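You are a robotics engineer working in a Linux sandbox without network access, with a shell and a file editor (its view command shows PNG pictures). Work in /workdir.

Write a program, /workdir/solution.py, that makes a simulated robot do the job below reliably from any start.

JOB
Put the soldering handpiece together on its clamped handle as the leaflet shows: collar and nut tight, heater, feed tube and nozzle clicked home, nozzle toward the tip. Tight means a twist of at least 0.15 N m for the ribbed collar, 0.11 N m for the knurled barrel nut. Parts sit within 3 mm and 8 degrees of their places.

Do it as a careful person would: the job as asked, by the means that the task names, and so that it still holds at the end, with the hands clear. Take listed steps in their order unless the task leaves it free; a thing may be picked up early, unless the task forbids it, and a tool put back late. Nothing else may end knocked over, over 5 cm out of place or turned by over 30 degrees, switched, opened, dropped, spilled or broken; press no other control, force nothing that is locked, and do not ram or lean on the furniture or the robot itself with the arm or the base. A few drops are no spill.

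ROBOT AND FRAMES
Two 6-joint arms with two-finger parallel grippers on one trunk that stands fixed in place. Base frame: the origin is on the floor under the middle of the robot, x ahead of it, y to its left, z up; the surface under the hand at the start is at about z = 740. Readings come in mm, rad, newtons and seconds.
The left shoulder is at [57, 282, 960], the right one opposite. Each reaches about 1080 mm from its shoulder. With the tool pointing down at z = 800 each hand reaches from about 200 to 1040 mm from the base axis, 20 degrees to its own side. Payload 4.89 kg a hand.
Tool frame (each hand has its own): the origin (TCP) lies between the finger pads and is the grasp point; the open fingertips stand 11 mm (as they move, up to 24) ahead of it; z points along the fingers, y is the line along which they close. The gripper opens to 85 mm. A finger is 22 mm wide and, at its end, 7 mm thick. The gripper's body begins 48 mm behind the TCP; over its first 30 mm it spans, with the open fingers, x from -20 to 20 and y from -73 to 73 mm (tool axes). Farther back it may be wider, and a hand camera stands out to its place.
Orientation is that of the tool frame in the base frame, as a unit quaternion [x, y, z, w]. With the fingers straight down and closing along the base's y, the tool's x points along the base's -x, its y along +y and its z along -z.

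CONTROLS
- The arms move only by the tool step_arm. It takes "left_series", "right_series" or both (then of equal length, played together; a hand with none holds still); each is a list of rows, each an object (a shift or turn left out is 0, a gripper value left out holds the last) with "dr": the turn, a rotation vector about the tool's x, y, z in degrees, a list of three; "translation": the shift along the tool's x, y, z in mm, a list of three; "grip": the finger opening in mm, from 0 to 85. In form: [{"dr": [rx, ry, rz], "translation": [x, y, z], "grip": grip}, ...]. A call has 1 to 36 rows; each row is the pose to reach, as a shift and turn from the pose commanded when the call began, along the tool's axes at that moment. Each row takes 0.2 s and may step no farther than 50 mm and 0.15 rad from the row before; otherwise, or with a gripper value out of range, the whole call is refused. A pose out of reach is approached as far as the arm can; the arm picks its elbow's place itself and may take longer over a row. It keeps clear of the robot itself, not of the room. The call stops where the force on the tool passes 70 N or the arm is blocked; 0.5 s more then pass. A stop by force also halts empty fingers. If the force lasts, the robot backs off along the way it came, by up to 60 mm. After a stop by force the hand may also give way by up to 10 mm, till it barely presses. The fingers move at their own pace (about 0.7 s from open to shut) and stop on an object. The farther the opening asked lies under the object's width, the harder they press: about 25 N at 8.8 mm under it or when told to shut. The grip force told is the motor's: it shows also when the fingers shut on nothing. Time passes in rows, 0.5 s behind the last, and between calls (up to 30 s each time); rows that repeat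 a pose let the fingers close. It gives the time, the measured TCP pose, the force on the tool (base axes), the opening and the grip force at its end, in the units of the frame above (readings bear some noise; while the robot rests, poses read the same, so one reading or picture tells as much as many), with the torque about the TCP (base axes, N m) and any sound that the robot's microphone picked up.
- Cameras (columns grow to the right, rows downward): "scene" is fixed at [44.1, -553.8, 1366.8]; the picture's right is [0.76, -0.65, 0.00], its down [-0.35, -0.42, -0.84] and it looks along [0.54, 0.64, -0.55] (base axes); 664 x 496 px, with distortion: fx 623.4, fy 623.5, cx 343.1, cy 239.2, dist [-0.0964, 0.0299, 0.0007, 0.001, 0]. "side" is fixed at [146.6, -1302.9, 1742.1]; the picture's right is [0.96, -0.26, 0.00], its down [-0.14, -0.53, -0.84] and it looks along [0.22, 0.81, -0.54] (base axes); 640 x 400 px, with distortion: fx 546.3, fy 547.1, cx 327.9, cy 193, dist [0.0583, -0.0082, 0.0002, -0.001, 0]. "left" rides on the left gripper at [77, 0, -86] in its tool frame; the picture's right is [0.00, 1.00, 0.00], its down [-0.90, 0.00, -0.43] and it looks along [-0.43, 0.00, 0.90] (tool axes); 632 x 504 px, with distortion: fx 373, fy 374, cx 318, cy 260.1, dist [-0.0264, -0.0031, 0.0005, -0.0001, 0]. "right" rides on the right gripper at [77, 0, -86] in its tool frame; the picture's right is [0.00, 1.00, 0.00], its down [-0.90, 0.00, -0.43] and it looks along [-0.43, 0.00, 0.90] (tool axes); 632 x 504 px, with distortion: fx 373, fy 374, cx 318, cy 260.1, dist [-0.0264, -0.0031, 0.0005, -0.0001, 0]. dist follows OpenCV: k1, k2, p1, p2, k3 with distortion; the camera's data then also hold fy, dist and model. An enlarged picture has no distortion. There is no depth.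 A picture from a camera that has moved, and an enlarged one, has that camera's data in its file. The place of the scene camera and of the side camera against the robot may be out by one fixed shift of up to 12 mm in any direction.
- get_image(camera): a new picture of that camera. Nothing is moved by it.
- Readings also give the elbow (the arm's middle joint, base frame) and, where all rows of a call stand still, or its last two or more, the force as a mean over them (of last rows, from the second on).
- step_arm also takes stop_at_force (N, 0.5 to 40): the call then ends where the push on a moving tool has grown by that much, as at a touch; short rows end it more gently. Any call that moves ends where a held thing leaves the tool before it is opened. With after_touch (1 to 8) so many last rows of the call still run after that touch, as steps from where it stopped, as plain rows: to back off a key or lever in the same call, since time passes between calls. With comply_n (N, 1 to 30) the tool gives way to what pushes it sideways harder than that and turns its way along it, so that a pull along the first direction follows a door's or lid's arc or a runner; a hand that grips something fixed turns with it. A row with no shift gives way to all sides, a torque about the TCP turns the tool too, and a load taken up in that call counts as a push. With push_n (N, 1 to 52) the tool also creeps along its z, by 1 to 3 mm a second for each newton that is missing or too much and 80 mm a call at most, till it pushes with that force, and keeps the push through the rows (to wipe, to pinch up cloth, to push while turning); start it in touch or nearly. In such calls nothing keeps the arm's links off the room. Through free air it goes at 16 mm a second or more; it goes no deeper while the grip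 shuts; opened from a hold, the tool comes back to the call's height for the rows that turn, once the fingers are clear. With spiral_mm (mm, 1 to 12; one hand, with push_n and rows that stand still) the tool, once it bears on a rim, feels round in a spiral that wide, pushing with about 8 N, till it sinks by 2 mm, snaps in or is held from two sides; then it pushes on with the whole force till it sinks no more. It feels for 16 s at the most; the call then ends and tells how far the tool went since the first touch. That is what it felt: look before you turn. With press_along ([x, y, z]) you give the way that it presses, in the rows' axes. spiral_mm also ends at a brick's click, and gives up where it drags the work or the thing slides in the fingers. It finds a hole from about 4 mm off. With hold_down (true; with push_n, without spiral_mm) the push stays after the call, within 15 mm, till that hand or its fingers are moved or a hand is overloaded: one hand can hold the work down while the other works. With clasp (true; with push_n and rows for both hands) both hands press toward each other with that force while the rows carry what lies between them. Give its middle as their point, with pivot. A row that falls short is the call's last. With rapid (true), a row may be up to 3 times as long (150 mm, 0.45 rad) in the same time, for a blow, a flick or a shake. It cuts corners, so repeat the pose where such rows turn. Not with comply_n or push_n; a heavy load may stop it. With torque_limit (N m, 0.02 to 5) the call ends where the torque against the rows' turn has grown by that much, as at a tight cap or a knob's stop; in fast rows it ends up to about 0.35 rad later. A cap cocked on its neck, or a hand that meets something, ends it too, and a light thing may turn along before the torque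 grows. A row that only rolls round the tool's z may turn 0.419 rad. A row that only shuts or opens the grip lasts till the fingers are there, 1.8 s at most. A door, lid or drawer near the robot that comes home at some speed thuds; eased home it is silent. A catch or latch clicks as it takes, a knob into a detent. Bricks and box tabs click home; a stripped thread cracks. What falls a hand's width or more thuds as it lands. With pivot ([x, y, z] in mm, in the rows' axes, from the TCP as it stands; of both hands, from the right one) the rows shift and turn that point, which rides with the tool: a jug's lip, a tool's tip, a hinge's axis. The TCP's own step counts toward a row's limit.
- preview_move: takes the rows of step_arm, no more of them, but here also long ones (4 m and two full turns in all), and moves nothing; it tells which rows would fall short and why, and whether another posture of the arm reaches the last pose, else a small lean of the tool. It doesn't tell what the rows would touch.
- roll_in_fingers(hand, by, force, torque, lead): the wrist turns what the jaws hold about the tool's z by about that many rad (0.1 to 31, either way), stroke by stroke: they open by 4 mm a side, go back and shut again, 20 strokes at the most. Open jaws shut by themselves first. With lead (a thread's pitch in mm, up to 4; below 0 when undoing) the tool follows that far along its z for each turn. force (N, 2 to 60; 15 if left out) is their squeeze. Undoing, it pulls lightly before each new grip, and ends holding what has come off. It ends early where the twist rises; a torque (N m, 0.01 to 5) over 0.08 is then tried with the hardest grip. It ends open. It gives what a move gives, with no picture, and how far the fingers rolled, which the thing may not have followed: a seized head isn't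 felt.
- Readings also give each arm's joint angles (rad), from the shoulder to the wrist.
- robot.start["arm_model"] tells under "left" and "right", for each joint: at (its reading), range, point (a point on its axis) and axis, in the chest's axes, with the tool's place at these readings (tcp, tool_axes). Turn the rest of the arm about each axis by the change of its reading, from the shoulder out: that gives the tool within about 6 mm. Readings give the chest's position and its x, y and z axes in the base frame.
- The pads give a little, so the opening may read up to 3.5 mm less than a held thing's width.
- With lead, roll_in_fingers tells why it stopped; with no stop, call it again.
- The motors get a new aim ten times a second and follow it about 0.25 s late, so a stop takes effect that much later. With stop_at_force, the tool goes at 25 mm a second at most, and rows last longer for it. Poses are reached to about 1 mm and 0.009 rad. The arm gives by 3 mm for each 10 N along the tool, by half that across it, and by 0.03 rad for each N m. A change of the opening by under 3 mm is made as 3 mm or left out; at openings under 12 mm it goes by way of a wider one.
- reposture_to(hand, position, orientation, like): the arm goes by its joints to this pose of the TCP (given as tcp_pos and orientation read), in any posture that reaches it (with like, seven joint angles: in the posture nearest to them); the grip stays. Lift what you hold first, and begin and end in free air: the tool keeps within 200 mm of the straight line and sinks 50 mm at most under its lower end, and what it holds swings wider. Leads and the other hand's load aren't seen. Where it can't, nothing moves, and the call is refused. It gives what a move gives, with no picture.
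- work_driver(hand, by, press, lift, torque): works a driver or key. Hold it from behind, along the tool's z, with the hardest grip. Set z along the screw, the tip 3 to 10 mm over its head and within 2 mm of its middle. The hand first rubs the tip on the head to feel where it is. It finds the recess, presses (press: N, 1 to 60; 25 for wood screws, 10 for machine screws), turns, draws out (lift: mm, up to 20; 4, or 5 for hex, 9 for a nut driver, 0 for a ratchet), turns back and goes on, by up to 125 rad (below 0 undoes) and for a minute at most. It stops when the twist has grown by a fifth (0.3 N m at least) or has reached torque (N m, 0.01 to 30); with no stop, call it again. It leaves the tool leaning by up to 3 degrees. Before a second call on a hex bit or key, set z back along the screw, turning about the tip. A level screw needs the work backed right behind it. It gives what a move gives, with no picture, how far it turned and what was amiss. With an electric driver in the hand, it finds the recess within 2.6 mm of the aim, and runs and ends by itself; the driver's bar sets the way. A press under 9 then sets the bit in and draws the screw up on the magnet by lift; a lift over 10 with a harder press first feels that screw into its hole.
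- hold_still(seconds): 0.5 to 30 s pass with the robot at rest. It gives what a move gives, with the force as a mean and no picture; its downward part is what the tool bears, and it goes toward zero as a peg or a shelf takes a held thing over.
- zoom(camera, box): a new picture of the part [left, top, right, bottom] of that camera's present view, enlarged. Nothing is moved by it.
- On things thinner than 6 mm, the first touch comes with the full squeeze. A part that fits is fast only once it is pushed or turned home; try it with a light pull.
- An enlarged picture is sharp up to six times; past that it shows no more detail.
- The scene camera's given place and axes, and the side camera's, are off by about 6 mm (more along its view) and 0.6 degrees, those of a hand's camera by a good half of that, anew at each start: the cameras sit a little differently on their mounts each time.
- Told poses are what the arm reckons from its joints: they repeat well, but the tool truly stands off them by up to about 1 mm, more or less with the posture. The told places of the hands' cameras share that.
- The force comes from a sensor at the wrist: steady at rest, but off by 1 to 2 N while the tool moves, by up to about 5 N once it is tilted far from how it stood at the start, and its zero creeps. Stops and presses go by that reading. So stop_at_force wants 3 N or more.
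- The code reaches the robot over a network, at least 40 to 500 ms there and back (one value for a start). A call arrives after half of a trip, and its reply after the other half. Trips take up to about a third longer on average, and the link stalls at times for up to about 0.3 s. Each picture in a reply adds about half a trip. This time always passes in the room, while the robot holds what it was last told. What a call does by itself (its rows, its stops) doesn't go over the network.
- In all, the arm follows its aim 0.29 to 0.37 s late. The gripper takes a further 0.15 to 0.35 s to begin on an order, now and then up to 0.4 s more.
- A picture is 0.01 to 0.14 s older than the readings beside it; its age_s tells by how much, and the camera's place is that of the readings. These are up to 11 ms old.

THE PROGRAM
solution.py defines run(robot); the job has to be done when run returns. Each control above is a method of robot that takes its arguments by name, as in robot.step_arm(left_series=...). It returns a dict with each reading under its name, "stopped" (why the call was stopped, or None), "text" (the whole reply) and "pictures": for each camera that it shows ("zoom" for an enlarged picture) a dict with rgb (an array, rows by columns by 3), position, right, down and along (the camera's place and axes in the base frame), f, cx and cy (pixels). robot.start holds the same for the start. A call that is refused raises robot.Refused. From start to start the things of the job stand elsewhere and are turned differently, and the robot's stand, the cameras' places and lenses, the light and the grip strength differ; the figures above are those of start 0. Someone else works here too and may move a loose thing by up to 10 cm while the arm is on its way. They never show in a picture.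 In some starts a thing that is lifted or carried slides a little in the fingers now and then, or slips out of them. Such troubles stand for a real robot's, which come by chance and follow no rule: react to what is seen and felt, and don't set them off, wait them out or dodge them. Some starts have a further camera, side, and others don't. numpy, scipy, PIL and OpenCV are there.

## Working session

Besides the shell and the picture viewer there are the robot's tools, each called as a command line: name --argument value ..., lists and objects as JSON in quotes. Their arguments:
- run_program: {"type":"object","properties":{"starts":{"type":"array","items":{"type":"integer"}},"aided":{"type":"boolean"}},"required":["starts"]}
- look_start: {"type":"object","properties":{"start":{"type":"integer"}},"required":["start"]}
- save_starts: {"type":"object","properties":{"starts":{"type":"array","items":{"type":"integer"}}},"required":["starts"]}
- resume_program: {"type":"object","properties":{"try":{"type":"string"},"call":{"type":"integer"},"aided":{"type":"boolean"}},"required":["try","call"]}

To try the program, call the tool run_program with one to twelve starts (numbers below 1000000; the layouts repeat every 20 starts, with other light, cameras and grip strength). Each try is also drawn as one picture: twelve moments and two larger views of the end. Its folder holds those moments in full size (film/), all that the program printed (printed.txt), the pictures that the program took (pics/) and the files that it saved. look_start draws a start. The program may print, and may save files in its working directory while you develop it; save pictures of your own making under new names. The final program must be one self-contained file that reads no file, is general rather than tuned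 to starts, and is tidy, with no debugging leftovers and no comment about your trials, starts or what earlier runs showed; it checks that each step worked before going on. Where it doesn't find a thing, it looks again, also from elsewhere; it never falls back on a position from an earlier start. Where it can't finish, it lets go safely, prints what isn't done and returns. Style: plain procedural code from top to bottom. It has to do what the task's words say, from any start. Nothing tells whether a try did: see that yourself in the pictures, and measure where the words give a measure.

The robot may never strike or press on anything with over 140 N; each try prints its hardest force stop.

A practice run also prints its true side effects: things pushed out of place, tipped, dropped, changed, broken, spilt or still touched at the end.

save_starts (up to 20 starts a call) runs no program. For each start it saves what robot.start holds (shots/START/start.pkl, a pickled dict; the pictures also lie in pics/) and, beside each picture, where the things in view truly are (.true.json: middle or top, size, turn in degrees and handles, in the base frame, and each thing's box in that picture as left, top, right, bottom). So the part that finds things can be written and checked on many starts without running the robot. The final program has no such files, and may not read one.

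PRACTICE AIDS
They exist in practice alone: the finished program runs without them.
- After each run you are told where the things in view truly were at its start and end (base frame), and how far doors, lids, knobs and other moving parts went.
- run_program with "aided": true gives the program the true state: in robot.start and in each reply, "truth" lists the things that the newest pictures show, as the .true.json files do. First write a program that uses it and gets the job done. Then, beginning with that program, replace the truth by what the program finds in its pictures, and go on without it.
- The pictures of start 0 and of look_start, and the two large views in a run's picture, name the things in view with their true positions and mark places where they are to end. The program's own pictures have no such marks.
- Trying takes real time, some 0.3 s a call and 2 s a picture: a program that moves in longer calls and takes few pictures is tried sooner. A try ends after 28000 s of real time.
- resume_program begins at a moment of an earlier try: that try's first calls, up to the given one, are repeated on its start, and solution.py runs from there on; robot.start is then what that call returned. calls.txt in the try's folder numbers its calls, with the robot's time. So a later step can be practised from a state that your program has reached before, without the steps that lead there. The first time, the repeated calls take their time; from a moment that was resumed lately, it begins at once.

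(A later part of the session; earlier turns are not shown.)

run_program --starts '[40,41,42,43,44,45,46,47,48,49,50,52]'

```text
start 40: the program ran to its end; ended at 1282 s after 727 calls; force stops 0; side effects: none; picture: runs/017_start40/film.png
truly, at the start (base frame, mm): feed bracket middle [477.0, -17.0, 744.0], turned 106.0 degrees; brass spacer middle [559.0, -130.0, 747.0], turned -82.0 degrees; soldering tip middle [550.0, 240.0, 776.0], turned 90.0 degrees; steel barrel middle [590.0, 185.0, 773.0], turned -31.0 degrees; ceramic heater middle [610.0, 240.0, 787.0], turned -90.0 degrees; ribbed collar middle [633.0, -17.0, 753.0], turned -8.0 degrees; knurled barrel nut middle [418.0, -128.0, 747.0], turned -124.0 degrees; feed tube middle [625.0, -100.0, 780.0], turned -90.0 degrees; bent nozzle middle [616.0, -160.0, 772.0], turned 0.0 degrees; orange-banded potentiometer middle [529.0, -313.0, 761.0], turned -90.0 degrees; orange-sleeved lead middle [637.0, -313.0, 760.0]; blue-banded potentiometer middle [529.0, -359.0, 761.0], turned -90.0 degrees; blue-sleeved lead middle [637.0, -359.0, 760.0]; purple-banded potentiometer middle [529.0, -405.0, 761.0], turned -90.0 degrees; purple-sleeved lead middle [637.0, -405.0, 760.0]; three-way plug middle [740.0, -317.0, 745.0], turned -90.0 degrees
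truly, at the end (base frame, mm): feed bracket middle [560.0, 18.0, 856.0], turned -90.0 degrees; brass spacer middle [279.0, -15.0, 745.0], turned -83.0 degrees; soldering tip middle [550.0, 240.0, 776.0], turned 90.0 degrees; steel barrel middle [590.0, 185.0, 773.0], turned -31.0 degrees; ceramic heater middle [560.0, 30.0, 895.0], turned -119.0 degrees; ribbed collar middle [560.0, 30.0, 876.0], turned 24.0 degrees; knurled barrel nut middle [418.0, -128.0, 747.0], turned -124.0 degrees; feed tube middle [625.0, -100.0, 780.0], turned -90.0 degrees; bent nozzle middle [616.0, -160.0, 772.0], turned 0.0 degrees; orange-banded potentiometer middle [529.0, -313.0, 761.0], turned -90.0 degrees; blue-banded potentiometer middle [529.0, -359.0, 761.0], turned -90.0 degrees; purple-banded potentiometer middle [529.0, -405.0, 761.0], turned -90.0 degrees; red-banded potentiometer middle [529.0, -451.0, 761.0], turned -90.0 degrees; green-banded potentiometer middle [529.0, -497.0, 761.0], turned -90.0 degrees; orange-sleeved lead middle [637.0, -313.0, 760.0]; blue-sleeved lead middle [637.0, -359.0, 760.0]
#326 Setback: there is no room to take the spacer.
#380 Setback: there is no room to take the spacer.
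#434 Setback: there is no room to take the spacer.
#488 Setback: there is no room to take the spacer.
#544 Setback: there is no room to take the spacer.
#600 Setback: there is no room to take the spacer.
#656 Setback: there is no room to take the spacer.
#714 Setback: there is no room to take the spacer.
#721 Giving up: the spacer could not be fitted.
#727 Not done: spacer, tip, barrel, nut, tube, nozzle.

start 41: the program did not end by itself; ended at 90 s after 77 calls; force stops 0; side effects: none; picture: runs/017_start41/film.png
truly, at the start (base frame, mm): feed bracket middle [747.0, -110.0, 744.0], turned -152.0 degrees; brass spacer middle [460.0, 154.0, 747.0], turned -122.0 degrees; soldering tip middle [600.0, 240.0, 776.0], turned 90.0 degrees; steel barrel middle [475.0, 44.0, 765.0], turned 39.0 degrees; ceramic heater middle [660.0, 240.0, 787.0], turned -90.0 degrees; ribbed collar middle [534.0, -39.0, 753.0], turned -59.0 degrees; knurled barrel nut middle [701.0, 15.0, 747.0], turned 151.0 degrees; feed tube middle [675.0, -100.0, 780.0], turned -90.0 degrees; bent nozzle middle [666.0, -160.0, 772.0], turned 0.0 degrees; orange-banded potentiometer middle [579.0, -313.0, 761.0], turned -90.0 degrees; blue-banded potentiometer middle [579.0, -359.0, 761.0], turned -90.0 degrees; orange-sleeved lead middle [687.0, -313.0, 760.0]; purple-banded potentiometer middle [579.0, -405.0, 761.0], turned -90.0 degrees; blue-sleeved lead middle [687.0, -359.0, 760.0]; purple-sleeved lead middle [687.0, -405.0, 760.0]; red-banded potentiometer middle [579.0, -451.0, 761.0], turned -90.0 degrees
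truly, at the end (base frame, mm): feed bracket middle [747.0, -110.0, 744.0], turned -152.0 degrees; brass spacer middle [460.0, 154.0, 747.0], turned -122.0 degrees; soldering tip middle [600.0, 240.0, 776.0], turned 90.0 degrees; steel barrel middle [475.0, 44.0, 765.0], turned 39.0 degrees; ceramic heater middle [660.0, 240.0, 787.0], turned -90.0 degrees; ribbed collar middle [534.0, -39.0, 753.0], turned -59.0 degrees; knurled barrel nut middle [701.0, 15.0, 747.0], turned 151.0 degrees; feed tube middle [675.0, -100.0, 780.0], turned -90.0 degrees; bent nozzle middle [666.0, -160.0, 772.0], turned 0.0 degrees; orange-sleeved lead middle [687.0, -313.0, 760.0]; leaflet middle [904.0, -75.0, 873.0], turned -87.0 degrees; orange-banded potentiometer middle [579.0, -313.0, 761.0], turned -90.0 degrees; blue-sleeved lead middle [687.0, -359.0, 760.0]; blue-banded potentiometer middle [579.0, -359.0, 761.0], turned -90.0 degrees; three-way plug middle [790.0, -317.0, 745.0], turned -90.0 degrees; purple-sleeved lead middle [687.0, -405.0, 760.0]

start 42: the program did not end by itself; ended at 116 s after 77 calls; force stops 0; side effects: none; picture: runs/017_start42/film.png
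truly, at the start (base frame, mm): feed bracket middle [616.0, -229.0, 744.0], turned -106.0 degrees; brass spacer middle [487.0, 228.0, 747.0], turned 61.0 degrees; soldering tip middle [550.0, 240.0, 776.0], turned 90.0 degrees; steel barrel middle [692.0, 67.0, 765.0], turned 170.0 degrees; ceramic heater middle [610.0, 240.0, 787.0], turned -90.0 degrees; ribbed collar middle [405.0, 78.0, 753.0], turned 90.0 degrees; knurled barrel nut middle [474.0, -168.0, 747.0], turned 134.0 degrees; feed tube middle [625.0, -100.0, 780.0], turned -90.0 degrees; bent nozzle middle [616.0, -160.0, 772.0], turned 0.0 degrees; orange-banded potentiometer middle [529.0, -313.0, 761.0], turned -90.0 degrees; blue-banded potentiometer middle [529.0, -359.0, 761.0], turned -90.0 degrees; orange-sleeved lead middle [637.0, -313.0, 760.0]; purple-banded potentiometer middle [529.0, -405.0, 761.0], turned -90.0 degrees; blue-sleeved lead middle [637.0, -359.0, 760.0]; purple-sleeved lead middle [637.0, -405.0, 760.0]; red-banded potentiometer middle [529.0, -451.0, 761.0], turned -90.0 degrees
truly, at the end (base frame, mm): feed bracket middle [616.0, -229.0, 744.0], turned -106.0 degrees; brass spacer middle [487.0, 228.0, 747.0], turned 61.0 degrees; soldering tip middle [550.0, 240.0, 776.0], turned 90.0 degrees; steel barrel middle [692.0, 67.0, 765.0], turned 170.0 degrees; ceramic heater middle [610.0, 240.0, 787.0], turned -90.0 degrees; ribbed collar middle [405.0, 78.0, 753.0], turned 90.0 degrees; knurled barrel nut middle [474.0, -168.0, 747.0], turned 134.0 degrees; feed tube middle [625.0, -100.0, 780.0], turned -90.0 degrees; bent nozzle middle [616.0, -160.0, 772.0], turned 0.0 degrees; orange-sleeved lead middle [637.0, -313.0, 760.0]; orange-banded potentiometer middle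 [529.0, -313.0, 761.0], turned -90.0 degrees; leaflet middle [835.0, -2.0, 873.0], turned -96.0 degrees; blue-sleeved lead middle [637.0, -359.0, 760.0]; blue-banded potentiometer middle [529.0, -359.0, 761.0], turned -90.0 degrees; three-way plug middle [740.0, -317.0, 745.0], turned -90.0 degrees; purple-sleeved lead middle [637.0, -405.0, 760.0]

start 43: the program ran to its end; ended at 1867 s after 919 calls; force stops 0; side effects: none; picture: runs/017_start43/film.png
truly, at the start (base frame, mm): feed bracket middle [464.0, 181.0, 744.0], turned -109.0 degrees; brass spacer middle [542.0, 9.0, 747.0], turned 95.0 degrees; soldering tip middle [550.0, 340.0, 776.0], turned 90.0 degrees; steel barrel middle [517.0, 241.0, 765.0], turned 24.0 degrees; ceramic heater middle [610.0, 340.0, 787.0], turned -90.0 degrees; ribbed collar middle [678.0, -94.0, 753.0], turned 4.0 degrees; knurled barrel nut middle [686.0, -1.0, 747.0], turned -172.0 degrees; feed tube middle [625.0, 0.0, 780.0], turned -90.0 degrees; bent nozzle middle [616.0, -60.0, 772.0], turned 0.0 degrees; leaflet middle [835.0, 240.0, 873.0], turned -96.0 degrees; orange-banded potentiometer middle [529.0, -213.0, 761.0], turned -90.0 degrees; blue-banded potentiometer middle [529.0, -259.0, 761.0], turned -90.0 degrees; tub of rivets middle [871.0, 509.0, 769.0], turned -77.0 degrees; orange-sleeved lead middle [637.0, -213.0, 760.0]; purple-banded potentiometer middle [529.0, -305.0, 761.0], turned -90.0 degrees; blue-sleeved lead middle [637.0, -259.0, 760.0]
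truly, at the end (base frame, mm): feed bracket middle [560.0, 118.0, 856.0], turned -89.0 degrees; brass spacer middle [560.0, 130.0, 899.0], turned 85.0 degrees; soldering tip middle [560.0, 130.0, 935.0], turned 77.0 degrees; steel barrel middle [560.0, 130.0, 917.0], turned 12.0 degrees; ceramic heater middle [560.0, 130.0, 895.0], turned -105.0 degrees; ribbed collar middle [560.0, 130.0, 876.0], turned 30.0 degrees; knurled barrel nut middle [560.0, 130.0, 892.0], turned -117.0 degrees; feed tube middle [560.0, 102.0, 884.0], turned -45.0 degrees; bent nozzle middle [372.0, 136.0, 744.0], turned 68.0 degrees; red-banded potentiometer middle [529.0, -351.0, 761.0], turned -90.0 degrees; purple-banded potentiometer middle [529.0, -305.0, 761.0], turned -90.0 degrees; green-banded potentiometer middle [529.0, -397.0, 761.0], turned -90.0 degrees; blue-banded potentiometer middle [529.0, -259.0, 761.0], turned -90.0 degrees; orange-banded potentiometer middle [529.0, -213.0, 761.0], turned -90.0 degrees; red-sleeved lead middle [637.0, -350.0, 760.0]; purple-sleeved lead middle [637.0, -305.0, 760.0]
#125 Setback: the bracket and its place are not seen clearly.
#341 Setback: the nut is no longer where it was.
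#492 Setback: the nozzle and its place are not seen clearly.
#509 Setback: the nozzle is no longer where it was.
#564 Setback: there is no room to take the nozzle.
#618 Setback: there is no room to take the nozzle.
#676 Setback: there is no room to take the nozzle.
#734 Setback: there is no room to take the nozzle.
#791 Setback: there is no room to take the nozzle.
#849 Setback: there is no room to take the nozzle.
#906 Setback: there is no room to take the nozzle.
#913 Giving up: the nozzle could not be fitted.
#919 Not done: nozzle.

start 44: the program ran to its end; ended at 1341 s after 919 calls; force stops 0; side effects: none; picture: runs/017_start44/film.png
truly, at the start (base frame, mm): feed bracket middle [679.0, 53.0, 744.0], turned 54.0 degrees; brass spacer middle [666.0, -7.0, 747.0], turned 19.0 degrees; soldering tip middle [550.0, 240.0, 776.0], turned 90.0 degrees; steel barrel middle [673.0, 313.0, 765.0], turned 140.0 degrees; ceramic heater middle [610.0, 240.0, 787.0], turned -90.0 degrees; ribbed collar middle [670.0, 116.0, 753.0], turned -105.0 degrees; knurled barrel nut middle [622.0, 36.0, 747.0], turned -172.0 degrees; feed tube middle [625.0, -100.0, 780.0], turned -90.0 degrees; bent nozzle middle [616.0, -160.0, 772.0], turned 0.0 degrees; orange-banded potentiometer middle [529.0, -313.0, 761.0], turned -90.0 degrees; orange-sleeved lead middle [637.0, -313.0, 760.0]; blue-banded potentiometer middle [529.0, -359.0, 761.0], turned -90.0 degrees; blue-sleeved lead middle [637.0, -359.0, 760.0]; purple-banded potentiometer middle [529.0, -405.0, 761.0], turned -90.0 degrees; leaflet middle [852.0, -76.0, 873.0], turned -95.0 degrees; tub of rivets middle [871.0, 409.0, 769.0], turned -77.0 degrees
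truly, at the end (base frame, mm): feed bracket middle [653.0, 64.0, 749.0], turned -35.0 degrees; brass spacer middle [666.0, -7.0, 747.0], turned 19.0 degrees; soldering tip middle [550.0, 240.0, 776.0], turned 90.0 degrees; steel barrel middle [673.0, 313.0, 765.0], turned 140.0 degrees; ceramic heater middle [560.0, 30.0, 895.0], turned -120.0 degrees; ribbed collar middle [670.0, 116.0, 753.0], turned -105.0 degrees; knurled barrel nut middle [622.0, 36.0, 747.0], turned -172.0 degrees; feed tube middle [625.0, -100.0, 780.0], turned -90.0 degrees; bent nozzle middle [616.0, -160.0, 772.0], turned 0.0 degrees; orange-banded potentiometer middle [529.0, -313.0, 761.0], turned -90.0 degrees; blue-banded potentiometer middle [529.0, -359.0, 761.0], turned -90.0 degrees; purple-banded potentiometer middle [529.0, -405.0, 761.0], turned -90.0 degrees; red-banded potentiometer middle [529.0, -451.0, 761.0], turned -90.0 degrees; green-banded potentiometer middle [529.0, -497.0, 761.0], turned -90.0 degrees; orange-sleeved lead middle [637.0, -313.0, 760.0]; blue-sleeved lead middle [637.0, -359.0, 760.0]
#119 Setback: the bracket slipped out of the fingers.
#217 Setback: the bracket is not to be seen.
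#315 Setback: the bracket is not to be seen.
#413 Setback: the bracket is not to be seen.
#511 Setback: the bracket is not to be seen.
#609 Setback: the bracket is not to be seen.
#707 Setback: the bracket is not to be seen.
#807 Setback: the bracket is not to be seen.
#907 Setback: the bracket is not to be seen.
#913 Giving up: the bracket could not be fitted.
#919 Not done: bracket, collar, spacer, tip, barrel, nut, tube, nozzle.

start 45: the program did not end by itself; ended at 99 s after 77 calls; force stops 0; side effects: none; picture: runs/017_start45/film.png
truly, at the start (base frame, mm): feed bracket middle [761.0, -233.0, 744.0], turned 144.0 degrees; brass spacer middle [437.0, 183.0, 747.0], turned 98.0 degrees; soldering tip middle [600.0, 240.0, 776.0], turned 90.0 degrees; steel barrel middle [426.0, -35.0, 765.0], turned -154.0 degrees; ceramic heater middle [660.0, 240.0, 787.0], turned -90.0 degrees; ribbed collar middle [672.0, 74.0, 753.0], turned 163.0 degrees; knurled barrel nut middle [430.0, -224.0, 747.0], turned 116.0 degrees; feed tube middle [675.0, -100.0, 780.0], turned -90.0 degrees; bent nozzle middle [666.0, -160.0, 772.0], turned 0.0 degrees; orange-banded potentiometer middle [579.0, -313.0, 761.0], turned -90.0 degrees; blue-banded potentiometer middle [579.0, -359.0, 761.0], turned -90.0 degrees; orange-sleeved lead middle [687.0, -313.0, 760.0]; purple-banded potentiometer middle [579.0, -405.0, 761.0], turned -90.0 degrees; blue-sleeved lead middle [687.0, -359.0, 760.0]; red-banded potentiometer middle [579.0, -451.0, 761.0], turned -90.0 degrees; purple-sleeved lead middle [687.0, -405.0, 760.0]
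truly, at the end (base frame, mm): feed bracket middle [761.0, -233.0, 744.0], turned 144.0 degrees; brass spacer middle [437.0, 183.0, 747.0], turned 98.0 degrees; soldering tip middle [600.0, 240.0, 776.0], turned 90.0 degrees; steel barrel middle [426.0, -35.0, 765.0], turned -154.0 degrees; ceramic heater middle [660.0, 240.0, 787.0], turned -90.0 degrees; ribbed collar middle [672.0, 74.0, 753.0], turned 163.0 degrees; knurled barrel nut middle [430.0, -224.0, 747.0], turned 116.0 degrees; feed tube middle [675.0, -100.0, 780.0], turned -90.0 degrees; bent nozzle middle [666.0, -160.0, 772.0], turned 0.0 degrees; leaflet middle [863.0, 99.0, 873.0], turned -74.0 degrees; orange-sleeved lead middle [687.0, -313.0, 760.0]; orange-banded potentiometer middle [579.0, -313.0, 761.0], turned -90.0 degrees; blue-sleeved lead middle [687.0, -359.0, 760.0]; blue-banded potentiometer middle [579.0, -359.0, 761.0], turned -90.0 degrees; three-way plug middle [790.0, -317.0, 745.0], turned -90.0 degrees; purple-sleeved lead middle [687.0, -405.0, 760.0]

start 46: the program ran to its end; ended at 1020 s after 409 calls; force stops 0; side effects: none; picture: runs/017_start46/film.png
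truly, at the start (base frame, mm): feed bracket middle [676.0, 73.0, 744.0], turned 97.0 degrees; brass spacer middle [423.0, -73.0, 747.0], turned 48.0 degrees; soldering tip middle [550.0, 240.0, 776.0], turned 90.0 degrees; steel barrel middle [709.0, 131.0, 765.0], turned -118.0 degrees; ceramic heater middle [610.0, 240.0, 787.0], turned -90.0 degrees; ribbed collar middle [366.0, 0.0, 753.0], turned -105.0 degrees; knurled barrel nut middle [638.0, -244.0, 747.0], turned -106.0 degrees; feed tube middle [625.0, -100.0, 780.0], turned -90.0 degrees; bent nozzle middle [616.0, -160.0, 772.0], turned 0.0 degrees; orange-banded potentiometer middle [529.0, -313.0, 761.0], turned -90.0 degrees; orange-sleeved lead middle [637.0, -313.0, 760.0]; blue-banded potentiometer middle [529.0, -359.0, 761.0], turned -90.0 degrees; blue-sleeved lead middle [637.0, -359.0, 760.0]; purple-banded potentiometer middle [529.0, -405.0, 761.0], turned -90.0 degrees; purple-sleeved lead middle [637.0, -405.0, 760.0]; leaflet middle [851.0, -47.0, 873.0], turned -88.0 degrees
truly, at the end (base frame, mm): feed bracket middle [560.0, 18.0, 856.0], turned -88.0 degrees; brass spacer middle [560.0, 30.0, 899.0], turned 28.0 degrees; soldering tip middle [560.0, 30.0, 935.0], turned 65.0 degrees; steel barrel middle [560.0, 30.0, 917.0], turned -137.0 degrees; ceramic heater middle [560.0, 30.0, 895.0], turned -120.0 degrees; ribbed collar middle [560.0, 30.0, 876.0], turned 162.0 degrees; knurled barrel nut middle [560.0, 30.0, 892.0], turned -56.0 degrees; feed tube middle [561.0, 2.0, 884.0], turned -44.0 degrees; bent nozzle middle [561.0, 11.0, 932.0], turned -90.0 degrees; orange-banded potentiometer middle [529.0, -313.0, 761.0], turned -90.0 degrees; blue-banded potentiometer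 middle [529.0, -359.0, 761.0], turned -90.0 degrees; purple-banded potentiometer middle [529.0, -405.0, 761.0], turned -90.0 degrees; red-banded potentiometer middle [529.0, -451.0, 761.0], turned -90.0 degrees; green-banded potentiometer middle [529.0, -497.0, 761.0], turned -90.0 degrees; orange-sleeved lead middle [637.0, -313.0, 760.0]; blue-sleeved lead middle [637.0, -359.0, 760.0]
#190 Setback: the spacer lies a little elsewhere than planned.
#350 Setback: the nozzle and its place are not seen clearly.
#409 The handpiece is assembled.

start 47: the program ran to its end; ended at 2151 s after 923 calls; force stops 0; side effects: none; picture: runs/017_start47/film.png
truly, at the start (base frame, mm): feed bracket middle [654.0, 9.0, 744.0], turned 171.0 degrees; brass spacer middle [462.0, 161.0, 747.0], turned -26.0 degrees; soldering tip middle [550.0, 240.0, 776.0], turned 90.0 degrees; steel barrel middle [337.0, -26.0, 765.0], turned -162.0 degrees; ceramic heater middle [610.0, 240.0, 787.0], turned -90.0 degrees; ribbed collar middle [568.0, -58.0, 753.0], turned 38.0 degrees; knurled barrel nut middle [681.0, 85.0, 747.0], turned -147.0 degrees; feed tube middle [625.0, -100.0, 780.0], turned -90.0 degrees; bent nozzle middle [616.0, -160.0, 772.0], turned 0.0 degrees; orange-sleeved lead middle [637.0, -313.0, 760.0]; orange-banded potentiometer middle [529.0, -313.0, 761.0], turned -90.0 degrees; blue-sleeved lead middle [637.0, -359.0, 760.0]; blue-banded potentiometer middle [529.0, -359.0, 761.0], turned -90.0 degrees; purple-sleeved lead middle [637.0, -405.0, 760.0]; purple-banded potentiometer middle [529.0, -405.0, 761.0], turned -90.0 degrees; three-way plug middle [740.0, -317.0, 745.0], turned -90.0 degrees
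truly, at the end (base frame, mm): feed bracket middle [560.0, 19.0, 856.0], turned -89.0 degrees; brass spacer middle [560.0, 30.0, 899.0], turned -49.0 degrees; soldering tip middle [560.0, 30.0, 935.0], turned 72.0 degrees; steel barrel middle [560.0, 30.0, 917.0], turned -134.0 degrees; ceramic heater middle [560.0, 30.0, 895.0], turned -120.0 degrees; ribbed collar middle [560.0, 30.0, 876.0], turned -171.0 degrees; knurled barrel nut middle [560.0, 30.0, 892.0], turned -157.0 degrees; feed tube middle [560.0, 2.0, 884.0], turned -45.0 degrees; bent nozzle middle [388.0, 46.0, 744.0], turned 66.0 degrees; orange-banded potentiometer middle [529.0, -313.0, 761.0], turned -90.0 degrees; blue-banded potentiometer middle [529.0, -359.0, 761.0], turned -90.0 degrees; purple-banded potentiometer middle [529.0, -405.0, 761.0], turned -90.0 degrees; red-banded potentiometer middle [529.0, -451.0, 761.0], turned -90.0 degrees; green-banded potentiometer middle [529.0, -497.0, 761.0], turned -90.0 degrees; orange-sleeved lead middle [637.0, -313.0, 760.0]; blue-sleeved lead middle [637.0, -359.0, 760.0]
#142 Setback: the bracket and its place are not seen clearly.
#168 Setback: the bracket and its place are not seen clearly.
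#449 Setback: the nozzle and its place are not seen clearly.
#467 Setback: the nozzle is no longer where it was.
#543 Setback: there is no room to take the nozzle.
#619 Setback: there is no room to take the nozzle.
#673 Setback: there is no room to take the nozzle.
#727 Setback: there is no room to take the nozzle.
#781 Setback: there is no room to take the nozzle.
#835 Setback: there is no room to take the nozzle.
#911 Setback: there is no room to take the nozzle.
#917 Giving up: the nozzle could not be fitted.
#923 Not done: nozzle.

start 48: the program did not end by itself; ended at 97 s after 77 calls; force stops 0; side effects: none; picture: runs/017_start48/film.png
truly, at the start (base frame, mm): feed bracket middle [546.0, -38.0, 744.0], turned 129.0 degrees; brass spacer middle [570.0, -99.0, 747.0], turned 131.0 degrees; soldering tip middle [600.0, 340.0, 776.0], turned 90.0 degrees; steel barrel middle [638.0, 215.0, 751.0], turned -4.0 degrees; ceramic heater middle [660.0, 340.0, 787.0], turned -90.0 degrees; ribbed collar middle [710.0, 84.0, 753.0], turned -63.0 degrees; knurled barrel nut middle [443.0, 154.0, 747.0], turned -144.0 degrees; feed tube middle [675.0, 0.0, 780.0], turned -90.0 degrees; bent nozzle middle [666.0, -60.0, 772.0], turned 0.0 degrees; orange-banded potentiometer middle [579.0, -213.0, 761.0], turned -90.0 degrees; blue-banded potentiometer middle [579.0, -259.0, 761.0], turned -90.0 degrees; orange-sleeved lead middle [687.0, -213.0, 760.0]; purple-banded potentiometer middle [579.0, -305.0, 761.0], turned -90.0 degrees; blue-sleeved lead middle [687.0, -259.0, 760.0]; purple-sleeved lead middle [687.0, -305.0, 760.0]; red-banded potentiometer middle [579.0, -351.0, 761.0], turned -90.0 degrees
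truly, at the end (base frame, mm): feed bracket middle [546.0, -38.0, 744.0], turned 129.0 degrees; brass spacer middle [570.0, -99.0, 747.0], turned 131.0 degrees; soldering tip middle [600.0, 340.0, 776.0], turned 90.0 degrees; steel barrel middle [638.0, 215.0, 751.0], turned -4.0 degrees; ceramic heater middle [660.0, 340.0, 787.0], turned -90.0 degrees; ribbed collar middle [710.0, 84.0, 753.0], turned -63.0 degrees; knurled barrel nut middle [443.0, 154.0, 747.0], turned -144.0 degrees; feed tube middle [675.0, 0.0, 780.0], turned -90.0 degrees; bent nozzle middle [666.0, -60.0, 772.0], turned 0.0 degrees; orange-sleeved lead middle [687.0, -213.0, 760.0]; orange-banded potentiometer middle [579.0, -213.0, 761.0], turned -90.0 degrees; leaflet middle [873.0, 151.0, 873.0], turned -90.0 degrees; blue-sleeved lead middle [687.0, -259.0, 760.0]; blue-banded potentiometer middle [579.0, -259.0, 761.0], turned -90.0 degrees; three-way plug middle [790.0, -217.0, 745.0], turned -90.0 degrees; purple-sleeved lead middle [687.0, -305.0, 760.0]

start 49: the program ran to its end; ended at 1865 s after 962 calls; force stops 0; side effects: none; picture: runs/017_start49/film.png
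truly, at the start (base frame, mm): feed bracket middle [556.0, -209.0, 744.0], turned -29.0 degrees; brass spacer middle [496.0, -51.0, 747.0], turned 45.0 degrees; soldering tip middle [550.0, 240.0, 776.0], turned 90.0 degrees; steel barrel middle [430.0, -52.0, 765.0], turned 5.0 degrees; ceramic heater middle [610.0, 240.0, 787.0], turned -90.0 degrees; ribbed collar middle [641.0, 108.0, 753.0], turned -56.0 degrees; knurled barrel nut middle [487.0, -140.0, 747.0], turned -14.0 degrees; feed tube middle [625.0, -100.0, 780.0], turned -90.0 degrees; bent nozzle middle [616.0, -160.0, 772.0], turned 0.0 degrees; orange-banded potentiometer middle [529.0, -313.0, 761.0], turned -90.0 degrees; blue-banded potentiometer middle [529.0, -359.0, 761.0], turned -90.0 degrees; orange-sleeved lead middle [637.0, -313.0, 760.0]; purple-banded potentiometer middle [529.0, -405.0, 761.0], turned -90.0 degrees; blue-sleeved lead middle [637.0, -359.0, 760.0]; purple-sleeved lead middle [637.0, -405.0, 760.0]; red-banded potentiometer middle [529.0, -451.0, 761.0], turned -90.0 degrees
truly, at the end (base frame, mm): feed bracket middle [560.0, 19.0, 856.0], turned -89.0 degrees; soldering tip middle [560.0, 30.0, 935.0], turned 60.0 degrees; steel barrel middle [560.0, 30.0, 917.0], turned -24.0 degrees; ceramic heater middle [560.0, 30.0, 895.0], turned -95.0 degrees; ribbed collar middle [560.0, 30.0, 876.0], turned 88.0 degrees; knurled barrel nut middle [560.0, 30.0, 892.0], turned 6.0 degrees; feed tube middle [560.0, 2.0, 884.0], turned -45.0 degrees; bent nozzle middle [434.0, 7.0, 744.0], turned 103.0 degrees; orange-banded potentiometer middle [529.0, -313.0, 761.0], turned -90.0 degrees; blue-banded potentiometer middle [529.0, -359.0, 761.0], turned -90.0 degrees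; purple-banded potentiometer middle [529.0, -405.0, 761.0], turned -90.0 degrees; red-banded potentiometer middle [529.0, -451.0, 761.0], turned -90.0 degrees; green-banded potentiometer middle [529.0, -497.0, 761.0], turned -90.0 degrees; orange-sleeved lead middle [637.0, -313.0, 760.0]; blue-sleeved lead middle [637.0, -359.0, 760.0]; purple-sleeved lead middle [637.0, -405.0, 760.0]
#115 Setback: the bracket slipped out of the fingers.
#198 Setback: the bracket slipped out of the fingers.
#547 Setback: the nozzle and its place are not seen clearly.
#565 Setback: the nozzle is no longer where it was.
#621 Setback: there is no room to take the nozzle.
#675 Setback: there is no room to take the nozzle.
#729 Setback: there is no room to take the nozzle.
#784 Setback: there is no room to take the nozzle.
#840 Setback: there is no room to take the nozzle.
#895 Setback: there is no room to take the nozzle.
#950 Setback: there is no room to take the nozzle.
#956 Giving up: the nozzle could not be fitted.
#962 Not done: nozzle.

start 50: the program ran to its end; ended at 2027 s after 1109 calls; force stops 0; side effects: none; picture: runs/017_start50/film.png
truly, at the start (base frame, mm): feed bracket middle [499.0, -9.0, 744.0], turned 114.0 degrees; brass spacer middle [529.0, 359.0, 747.0], turned -151.0 degrees; soldering tip middle [650.0, 340.0, 776.0], turned 90.0 degrees; steel barrel middle [756.0, 178.0, 765.0], turned -76.0 degrees; ceramic heater middle [710.0, 340.0, 787.0], turned -90.0 degrees; ribbed collar middle [786.0, 73.0, 753.0], turned -43.0 degrees; knurled barrel nut middle [549.0, 168.0, 747.0], turned 82.0 degrees; feed tube middle [725.0, 0.0, 780.0], turned -90.0 degrees; bent nozzle middle [716.0, -60.0, 772.0], turned 0.0 degrees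; orange-banded potentiometer middle [629.0, -213.0, 761.0], turned -90.0 degrees; blue-banded potentiometer middle [629.0, -259.0, 761.0], turned -90.0 degrees; purple-banded potentiometer middle [629.0, -305.0, 761.0], turned -90.0 degrees; orange-sleeved lead middle [737.0, -213.0, 760.0]; blue-sleeved lead middle [737.0, -259.0, 760.0]; red-banded potentiometer middle [629.0, -351.0, 761.0], turned -90.0 degrees; purple-sleeved lead middle [737.0, -305.0, 760.0]
truly, at the end (base frame, mm): feed bracket middle [660.0, 119.0, 856.0], turned -89.0 degrees; brass spacer middle [660.0, 130.0, 899.0], turned -165.0 degrees; soldering tip middle [660.0, 130.0, 935.0], turned 71.0 degrees; steel barrel middle [660.0, 130.0, 917.0], turned -90.0 degrees; ceramic heater middle [660.0, 130.0, 895.0], turned -105.0 degrees; ribbed collar middle [660.0, 130.0, 876.0], turned -134.0 degrees; knurled barrel nut middle [660.0, 130.0, 892.0], turned 73.0 degrees; feed tube middle [660.0, 103.0, 884.0], turned -45.0 degrees; bent nozzle middle [475.0, 125.0, 745.0], turned -1.0 degrees; red-banded potentiometer middle [629.0, -351.0, 761.0], turned -90.0 degrees; purple-banded potentiometer middle [629.0, -305.0, 761.0], turned -90.0 degrees; green-banded potentiometer middle [629.0, -397.0, 761.0], turned -90.0 degrees; blue-banded potentiometer middle [629.0, -259.0, 761.0], turned -90.0 degrees; orange-banded potentiometer middle [629.0, -213.0, 761.0], turned -90.0 degrees
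#392 Setback: the nozzle and its place are not seen clearly.
#410 Setback: the nozzle is no longer where it was.
#508 Setback: the nozzle is not to be seen.
#606 Setback: the nozzle is not to be seen.
#704 Setback: the nozzle is not to be seen.
#802 Setback: the nozzle is not to be seen.
#900 Setback: the nozzle is not to be seen.
#998 Setback: the nozzle is not to be seen.
#1097 Setback: the nozzle is not to be seen.
#1103 Giving up: the nozzle could not be fitted.
#1109 Not done: nozzle.

start 52: the program did not end by itself; ended at 95 s after 77 calls; force stops 0; side effects: none; picture: runs/017_start52/film.png
truly, at the start (base frame, mm): feed bracket middle [709.0, -113.0, 744.0], turned 87.0 degrees; brass spacer middle [595.0, 19.0, 755.0], turned -17.0 degrees; soldering tip middle [550.0, 240.0, 776.0], turned 90.0 degrees; steel barrel middle [707.0, -8.0, 765.0], turned 145.0 degrees; ceramic heater middle [610.0, 240.0, 787.0], turned -90.0 degrees; ribbed collar middle [497.0, 51.0, 753.0], turned 81.0 degrees; knurled barrel nut middle [515.0, -41.0, 747.0], turned 95.0 degrees; feed tube middle [625.0, -100.0, 780.0], turned -90.0 degrees; bent nozzle middle [616.0, -160.0, 772.0], turned 0.0 degrees; orange-banded potentiometer middle [529.0, -313.0, 761.0], turned -90.0 degrees; blue-banded potentiometer middle [529.0, -359.0, 761.0], turned -90.0 degrees; orange-sleeved lead middle [637.0, -313.0, 760.0]; blue-sleeved lead middle [637.0, -359.0, 760.0]; purple-banded potentiometer middle [529.0, -405.0, 761.0], turned -90.0 degrees; leaflet middle [859.0, 51.0, 873.0], turned -93.0 degrees; tub of rivets middle [871.0, 409.0, 769.0], turned -77.0 degrees
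truly, at the end (base frame, mm): feed bracket middle [709.0, -113.0, 744.0], turned 87.0 degrees; brass spacer middle [595.0, 19.0, 755.0], turned -17.0 degrees; soldering tip middle [550.0, 240.0, 776.0], turned 90.0 degrees; steel barrel middle [707.0, -8.0, 765.0], turned 145.0 degrees; ceramic heater middle [610.0, 240.0, 787.0], turned -90.0 degrees; ribbed collar middle [497.0, 51.0, 753.0], turned 81.0 degrees; knurled barrel nut middle [515.0, -41.0, 747.0], turned 95.0 degrees; feed tube middle [625.0, -100.0, 780.0], turned -90.0 degrees; bent nozzle middle [616.0, -160.0, 772.0], turned 0.0 degrees; orange-sleeved lead middle [637.0, -313.0, 760.0]; orange-banded potentiometer middle [529.0, -313.0, 761.0], turned -90.0 degrees; blue-sleeved lead middle [637.0, -359.0, 760.0]; blue-banded potentiometer middle [529.0, -359.0, 761.0], turned -90.0 degrees; three-way plug middle [740.0, -317.0, 745.0], turned -90.0 degrees; leaflet middle [859.0, 51.0, 873.0], turned -93.0 degrees; purple-sleeved lead middle [637.0, -405.0, 760.0]
```

```bash
cd /workdir; for s in 41 42 45 48 52; do echo == $s; ls runs/017_start$s | grep -v -E '^(d|v)[0-9]' | tr '\n' ' '; cat runs/017_start$s/printed.txt | tail -5; tail -2 runs/017_start$s/log.txt | cut -c1-200; grep -c "tilt" runs/017_start$s/log.txt; done; grep -h "snap surveyed" runs/017*/log.txt
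```

```text
== 41
calls.txt film film.png log.txt pics printed.txt solution.py        bracket [702.    18.   744.06] tilt 0 [0.52 0.52] [  0.15  -2.59   2.89 -11.46   0.  ] yellow 0.68
       bracket [658.   242.   752.06] tilt 0 [0.34 0.34] [ 0.12 -1.22 -1.86  0.17  0.  ] yellow 0.06
8
== 42
calls.txt film film.png log.txt pics printed.txt solution.py        heater [604.    26.   778.84] tilt 0 [0.42 0.42] [-0.6  -1.06 -1.38 -0.    0.  ] yellow -0.23
       heater [604.    38.   778.84] tilt 0 [0.52 0.52] [-0.83  1.06 -0.89  0.    0.  ] yellow -0.23
4
== 45
calls.txt film film.png log.txt pics printed.txt solution.py        heater [ 652.   -108.    778.83] tilt 0 [0.36 0.36] [ 0.96  0.48 -1.63  0.    0.  ] yellow -0.15
       heater [686.   158.   778.83] tilt 0 [0.33 0.33] [-0.9   3.71  0.29  0.    0.  ] yellow -0.21
4
== 48
calls.txt film film.png log.txt pics printed.txt solution.py        heater [688.   276.   779.53] tilt 0 [0.35 0.35] [ 0.56 -0.88  1.12 -0.    0.  ] yellow -0.26
       heater [650.   176.   787.53] tilt 0 [0.43 0.43] [-0.06  1.87 -0.81  0.    0.  ] yellow -0.29
4
== 52
calls.txt film film.png log.txt pics printed.txt solution.py        heater [ 602.   -108.    779.42] tilt 0 [0.38 0.38] [-1.02 -0.31 -2.02  0.    0.  ] yellow 0.01
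       heater [622.   258.   787.42] tilt 0 [0.41 0.41] [-2.45 -3.53 -0.82  0.    0.  ] yellow 0.08
4
== snap surveyed call 77 t 97.2 cpu 98
== snap surveyed call 77 t 98.2 cpu 98
== snap surveyed call 77 t 86.5 cpu 158
== snap surveyed call 77 t 89.9 cpu 91
== snap surveyed call 77 t 111.3 cpu 106
== snap surveyed call 77 t 87.9 cpu 103
== snap surveyed call 77 t 92.4 cpu 86
```

```bash
cd /workdir; cat > lg.sh <<'EOF'
#!/bin/bash
# lg.sh RUNDIR FROMCALL TOCALL [width]
awk -v a=$2 -v b=$3 '{ if (match($0,/^ *#[0-9]+/)) {n=substr($0,RSTART,RLENGTH); gsub(/[^0-9]/,"",n); c=n+0} ; if (c>=a && c<=b) print }' /workdir/runs/$1/log.txt | grep -v -E '^       [a-z]+ \[' | sed 's/: the force on the tool changed.*//; s/_series//; s/step_arm //; s/stop_at_force/F/' | cut -c1-${4:-170}
EOF
chmod +x lg.sh; for s in 43 46 47 49 50; do echo "== $s"; grep -E "^(gauge|align|  slid|enter|sunk|pressed|examine|way|confirm) ?.*nozzle|  slid|^watch" runs/017_start$s/log.txt | grep -A7 -m1 "way nozzle" | cut -c1-150; done; ls runs/017_start43/d4[89]*
```

```text
== 43
way nozzle fit left 0.8 slant 0 0 [ 0.   0.  25.9] 24 21
confirm nozzle 0.79 [ 1.39  0.81 -0.81]
watch right ahead 46 theirs -90 azimuth 56 [4.7  4.58 4.06 3.48 3.15 3.08 2.02 1.94 2.05 2.64 3.59 3.85 3.76]
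gauge nozzle [0.2  0.76 0.15 0.76] [-2.38 -2.73  0.14 -4.61  3.33  4.63 -0.57 -0.36  0.36 -0.04  0.1   0.    0.5  -0.96 -0.15]
  slid? -32 8 [0.31 0.84 0.17 0.76] [-7.64 -1.36  4.15 -2.28  0.08  1.71 -0.56 -0.72 -0.26 -0.04  0.12 -0.    0.47 -0.63  0.49]
  slid? -24 8 [0.32 0.84 0.38 0.76] [-5.75 -3.32  5.11  0.06 -1.96  2.64 -0.53 -0.62 -0.   -0.05  0.1  -0.    0.56 -0.53  0.14]
  slid? -16 0 [0.56 0.74 0.19 0.76] [-6.47 -0.97 -1.03 -1.12 -1.35  0.5  -0.55 -0.31  0.39 -0.07  0.12 -0.    0.65 -0.75 -0.29]
align nozzle off [ 0.84 -8.06 14.23] askew [-0.83 14.58  0.78]
== 46
way nozzle fit right 1.1 slant 0 0 [ 0.   0.  25.9] 24 21
confirm nozzle 0.71 [-0.35  0.21  0.02]
watch left ahead -40 theirs -87 azimuth -50 [2.2  2.13 3.16 3.04 3.19 3.59 4.24 4.43 4.62]
gauge nozzle [0.3  0.74 0.08 0.75] [-1.01  2.85  0.61  2.9   2.56 -1.3   0.16 -0.77  0.56 -0.05  0.26 -0.   -0.55  2.5   0.02]
  slid? -8 0 [ 0.4   0.75 -0.04  0.13] [-0.05 -3.73  0.43 -1.49 -7.84  3.95  0.13 -0.77  0.76  0.18  0.05 -0.    1.83  1.5  -1.47]
  slid? 8 8 [0.29 0.76 0.31 0.75] [-1.32  1.46  6.2   0.48  3.43 -3.62  0.16 -1.1  -0.18 -0.08  0.24  0.   -0.48  2.74  0.72]
way nozzle fit left 0.7 slant 0 0 [ 3.  -0.  25.9] 24 21
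confirm nozzle 0.65 [-0.36 -0.14  1.07]
== 47
way nozzle fit right 1.1 slant 0 0 [ 0.   0.  25.9] 24 21
confirm nozzle 0.86 [ 1.16  0.45 -0.16]
watch left ahead -40 theirs -90 azimuth -50 [2.04 3.1  3.03 3.22 3.65 4.34 4.34 4.57]
gauge nozzle [0.39 0.78 0.   0.76] [-2.28  1.59 -0.67  2.58  1.99  0.18  0.73 -0.03  0.45 -0.    0.11  0.   -1.59  1.02  0.4 ]
  slid? -8 0 [0.53 0.78 0.   0.76] [-1.31  0.07  1.49 -0.05 -2.32  1.61  0.73 -0.01  0.5  -0.01  0.11 -0.   -1.59  1.    0.35]
align nozzle off [ 0.36 -0.42 15.54] askew [-0.08  5.7   1.15]
gauge nozzle [0.45 0.71 0.11 0.74] [-0.37 -0.27 -2.53 -0.54  0.56 -3.43  0.61 -0.2   0.41 -0.06  0.05  0.   -1.6   1.39  0.52]
  slid? 8 8 [0.51 0.01 0.17 0.75] [-1.57 -0.1   0.54 -0.04 -1.59  0.57 -2.91 -6.59  3.03 -0.15 -0.08 -0.    2.8   6.74 -2.65]
== 49
way nozzle fit right 1.2 slant 0 0 [ 0.   0.  27.4] 24 21
confirm nozzle 0.76 [ 1.93 -0.26 -0.46]
watch left ahead -40 theirs -92 azimuth -50 [1.75 2.42 2.48 2.61 3.02 3.55 3.55 3.91]
gauge nozzle [0.59 0.73 0.16 0.76] [-1.69  1.09  0.53  1.15  1.28  0.17  0.65  0.02 -0.19  0.15 -0.02 -0.   -1.35  1.99  0.  ]
align nozzle off [-1.59 -0.55 13.99] askew [1.12 1.01 0.34]
gauge nozzle [0.62 0.19 0.1  0.77] [ 0.   -0.21 -0.5  -0.42 -0.18 -0.41 -1.65  2.55 -0.25  0.04  0.03  0.    0.03  0.54  0.65]
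align nozzle off [ 2.98 -2.38 -0.51] askew [-0.3  -0.11 -0.55]
gauge nozzle [0.29 0.04 0.1  0.77] [-0.8  -0.59 -1.33  4.96  4.6  -2.17  0.95  2.4  -0.12  0.1   0.03  0.   -2.23  0.28  0.33]
== 50
way nozzle fit right 2.3 slant 0 0 [ 0.   0.  25.9] 24 21
confirm nozzle 0.77 [ 0.31 -0.18 -0.39]
watch left ahead -28 theirs -91 azimuth -48 [2.41 2.1  3.13 3.03 3.18 3.59 3.9  3.84 4.04 4.49]
gauge nozzle [0.54 0.68 0.35 0.76] [-1.66 -0.04 -1.05  2.01  1.77  1.57 -0.26  0.71  0.02 -0.16  0.12 -0.   -0.43  0.3   0.43]
  slid? 0 8 [0.46 0.71 0.62 0.76] [-3.27 -0.96  5.57  0.19 -0.55 -0.21 -0.24 -0.07 -1.01 -0.12  0.15 -0.   -0.24  0.85  1.34]
align nozzle off [ 0.29 -3.32 12.77] askew [ 0.43 -0.43 -0.24]
gauge nozzle [0.39 0.13 0.   0.76] [-0.07  1.01  0.47  1.81  3.69 -0.07 -0.64  0.43 -0.13 -0.14  0.07  0.    0.05  0.58  0.53]
  slid? -16 0 [0.48 0.38 0.   0.76] [-3.99 -0.08  0.42 -0.16 -1.4  -0.24 -1.18 -0.72  0.51 -0.14  0.07 -0.    0.66  1.64 -0.15]
runs/017_start43/d480_pick.jpg
runs/017_start43/d488_gauge.jpg
runs/017_start43/d489_gauge.jpg
runs/017_start43/d491_gauge.jpg
runs/017_start43/d492_gauge.jpg
```

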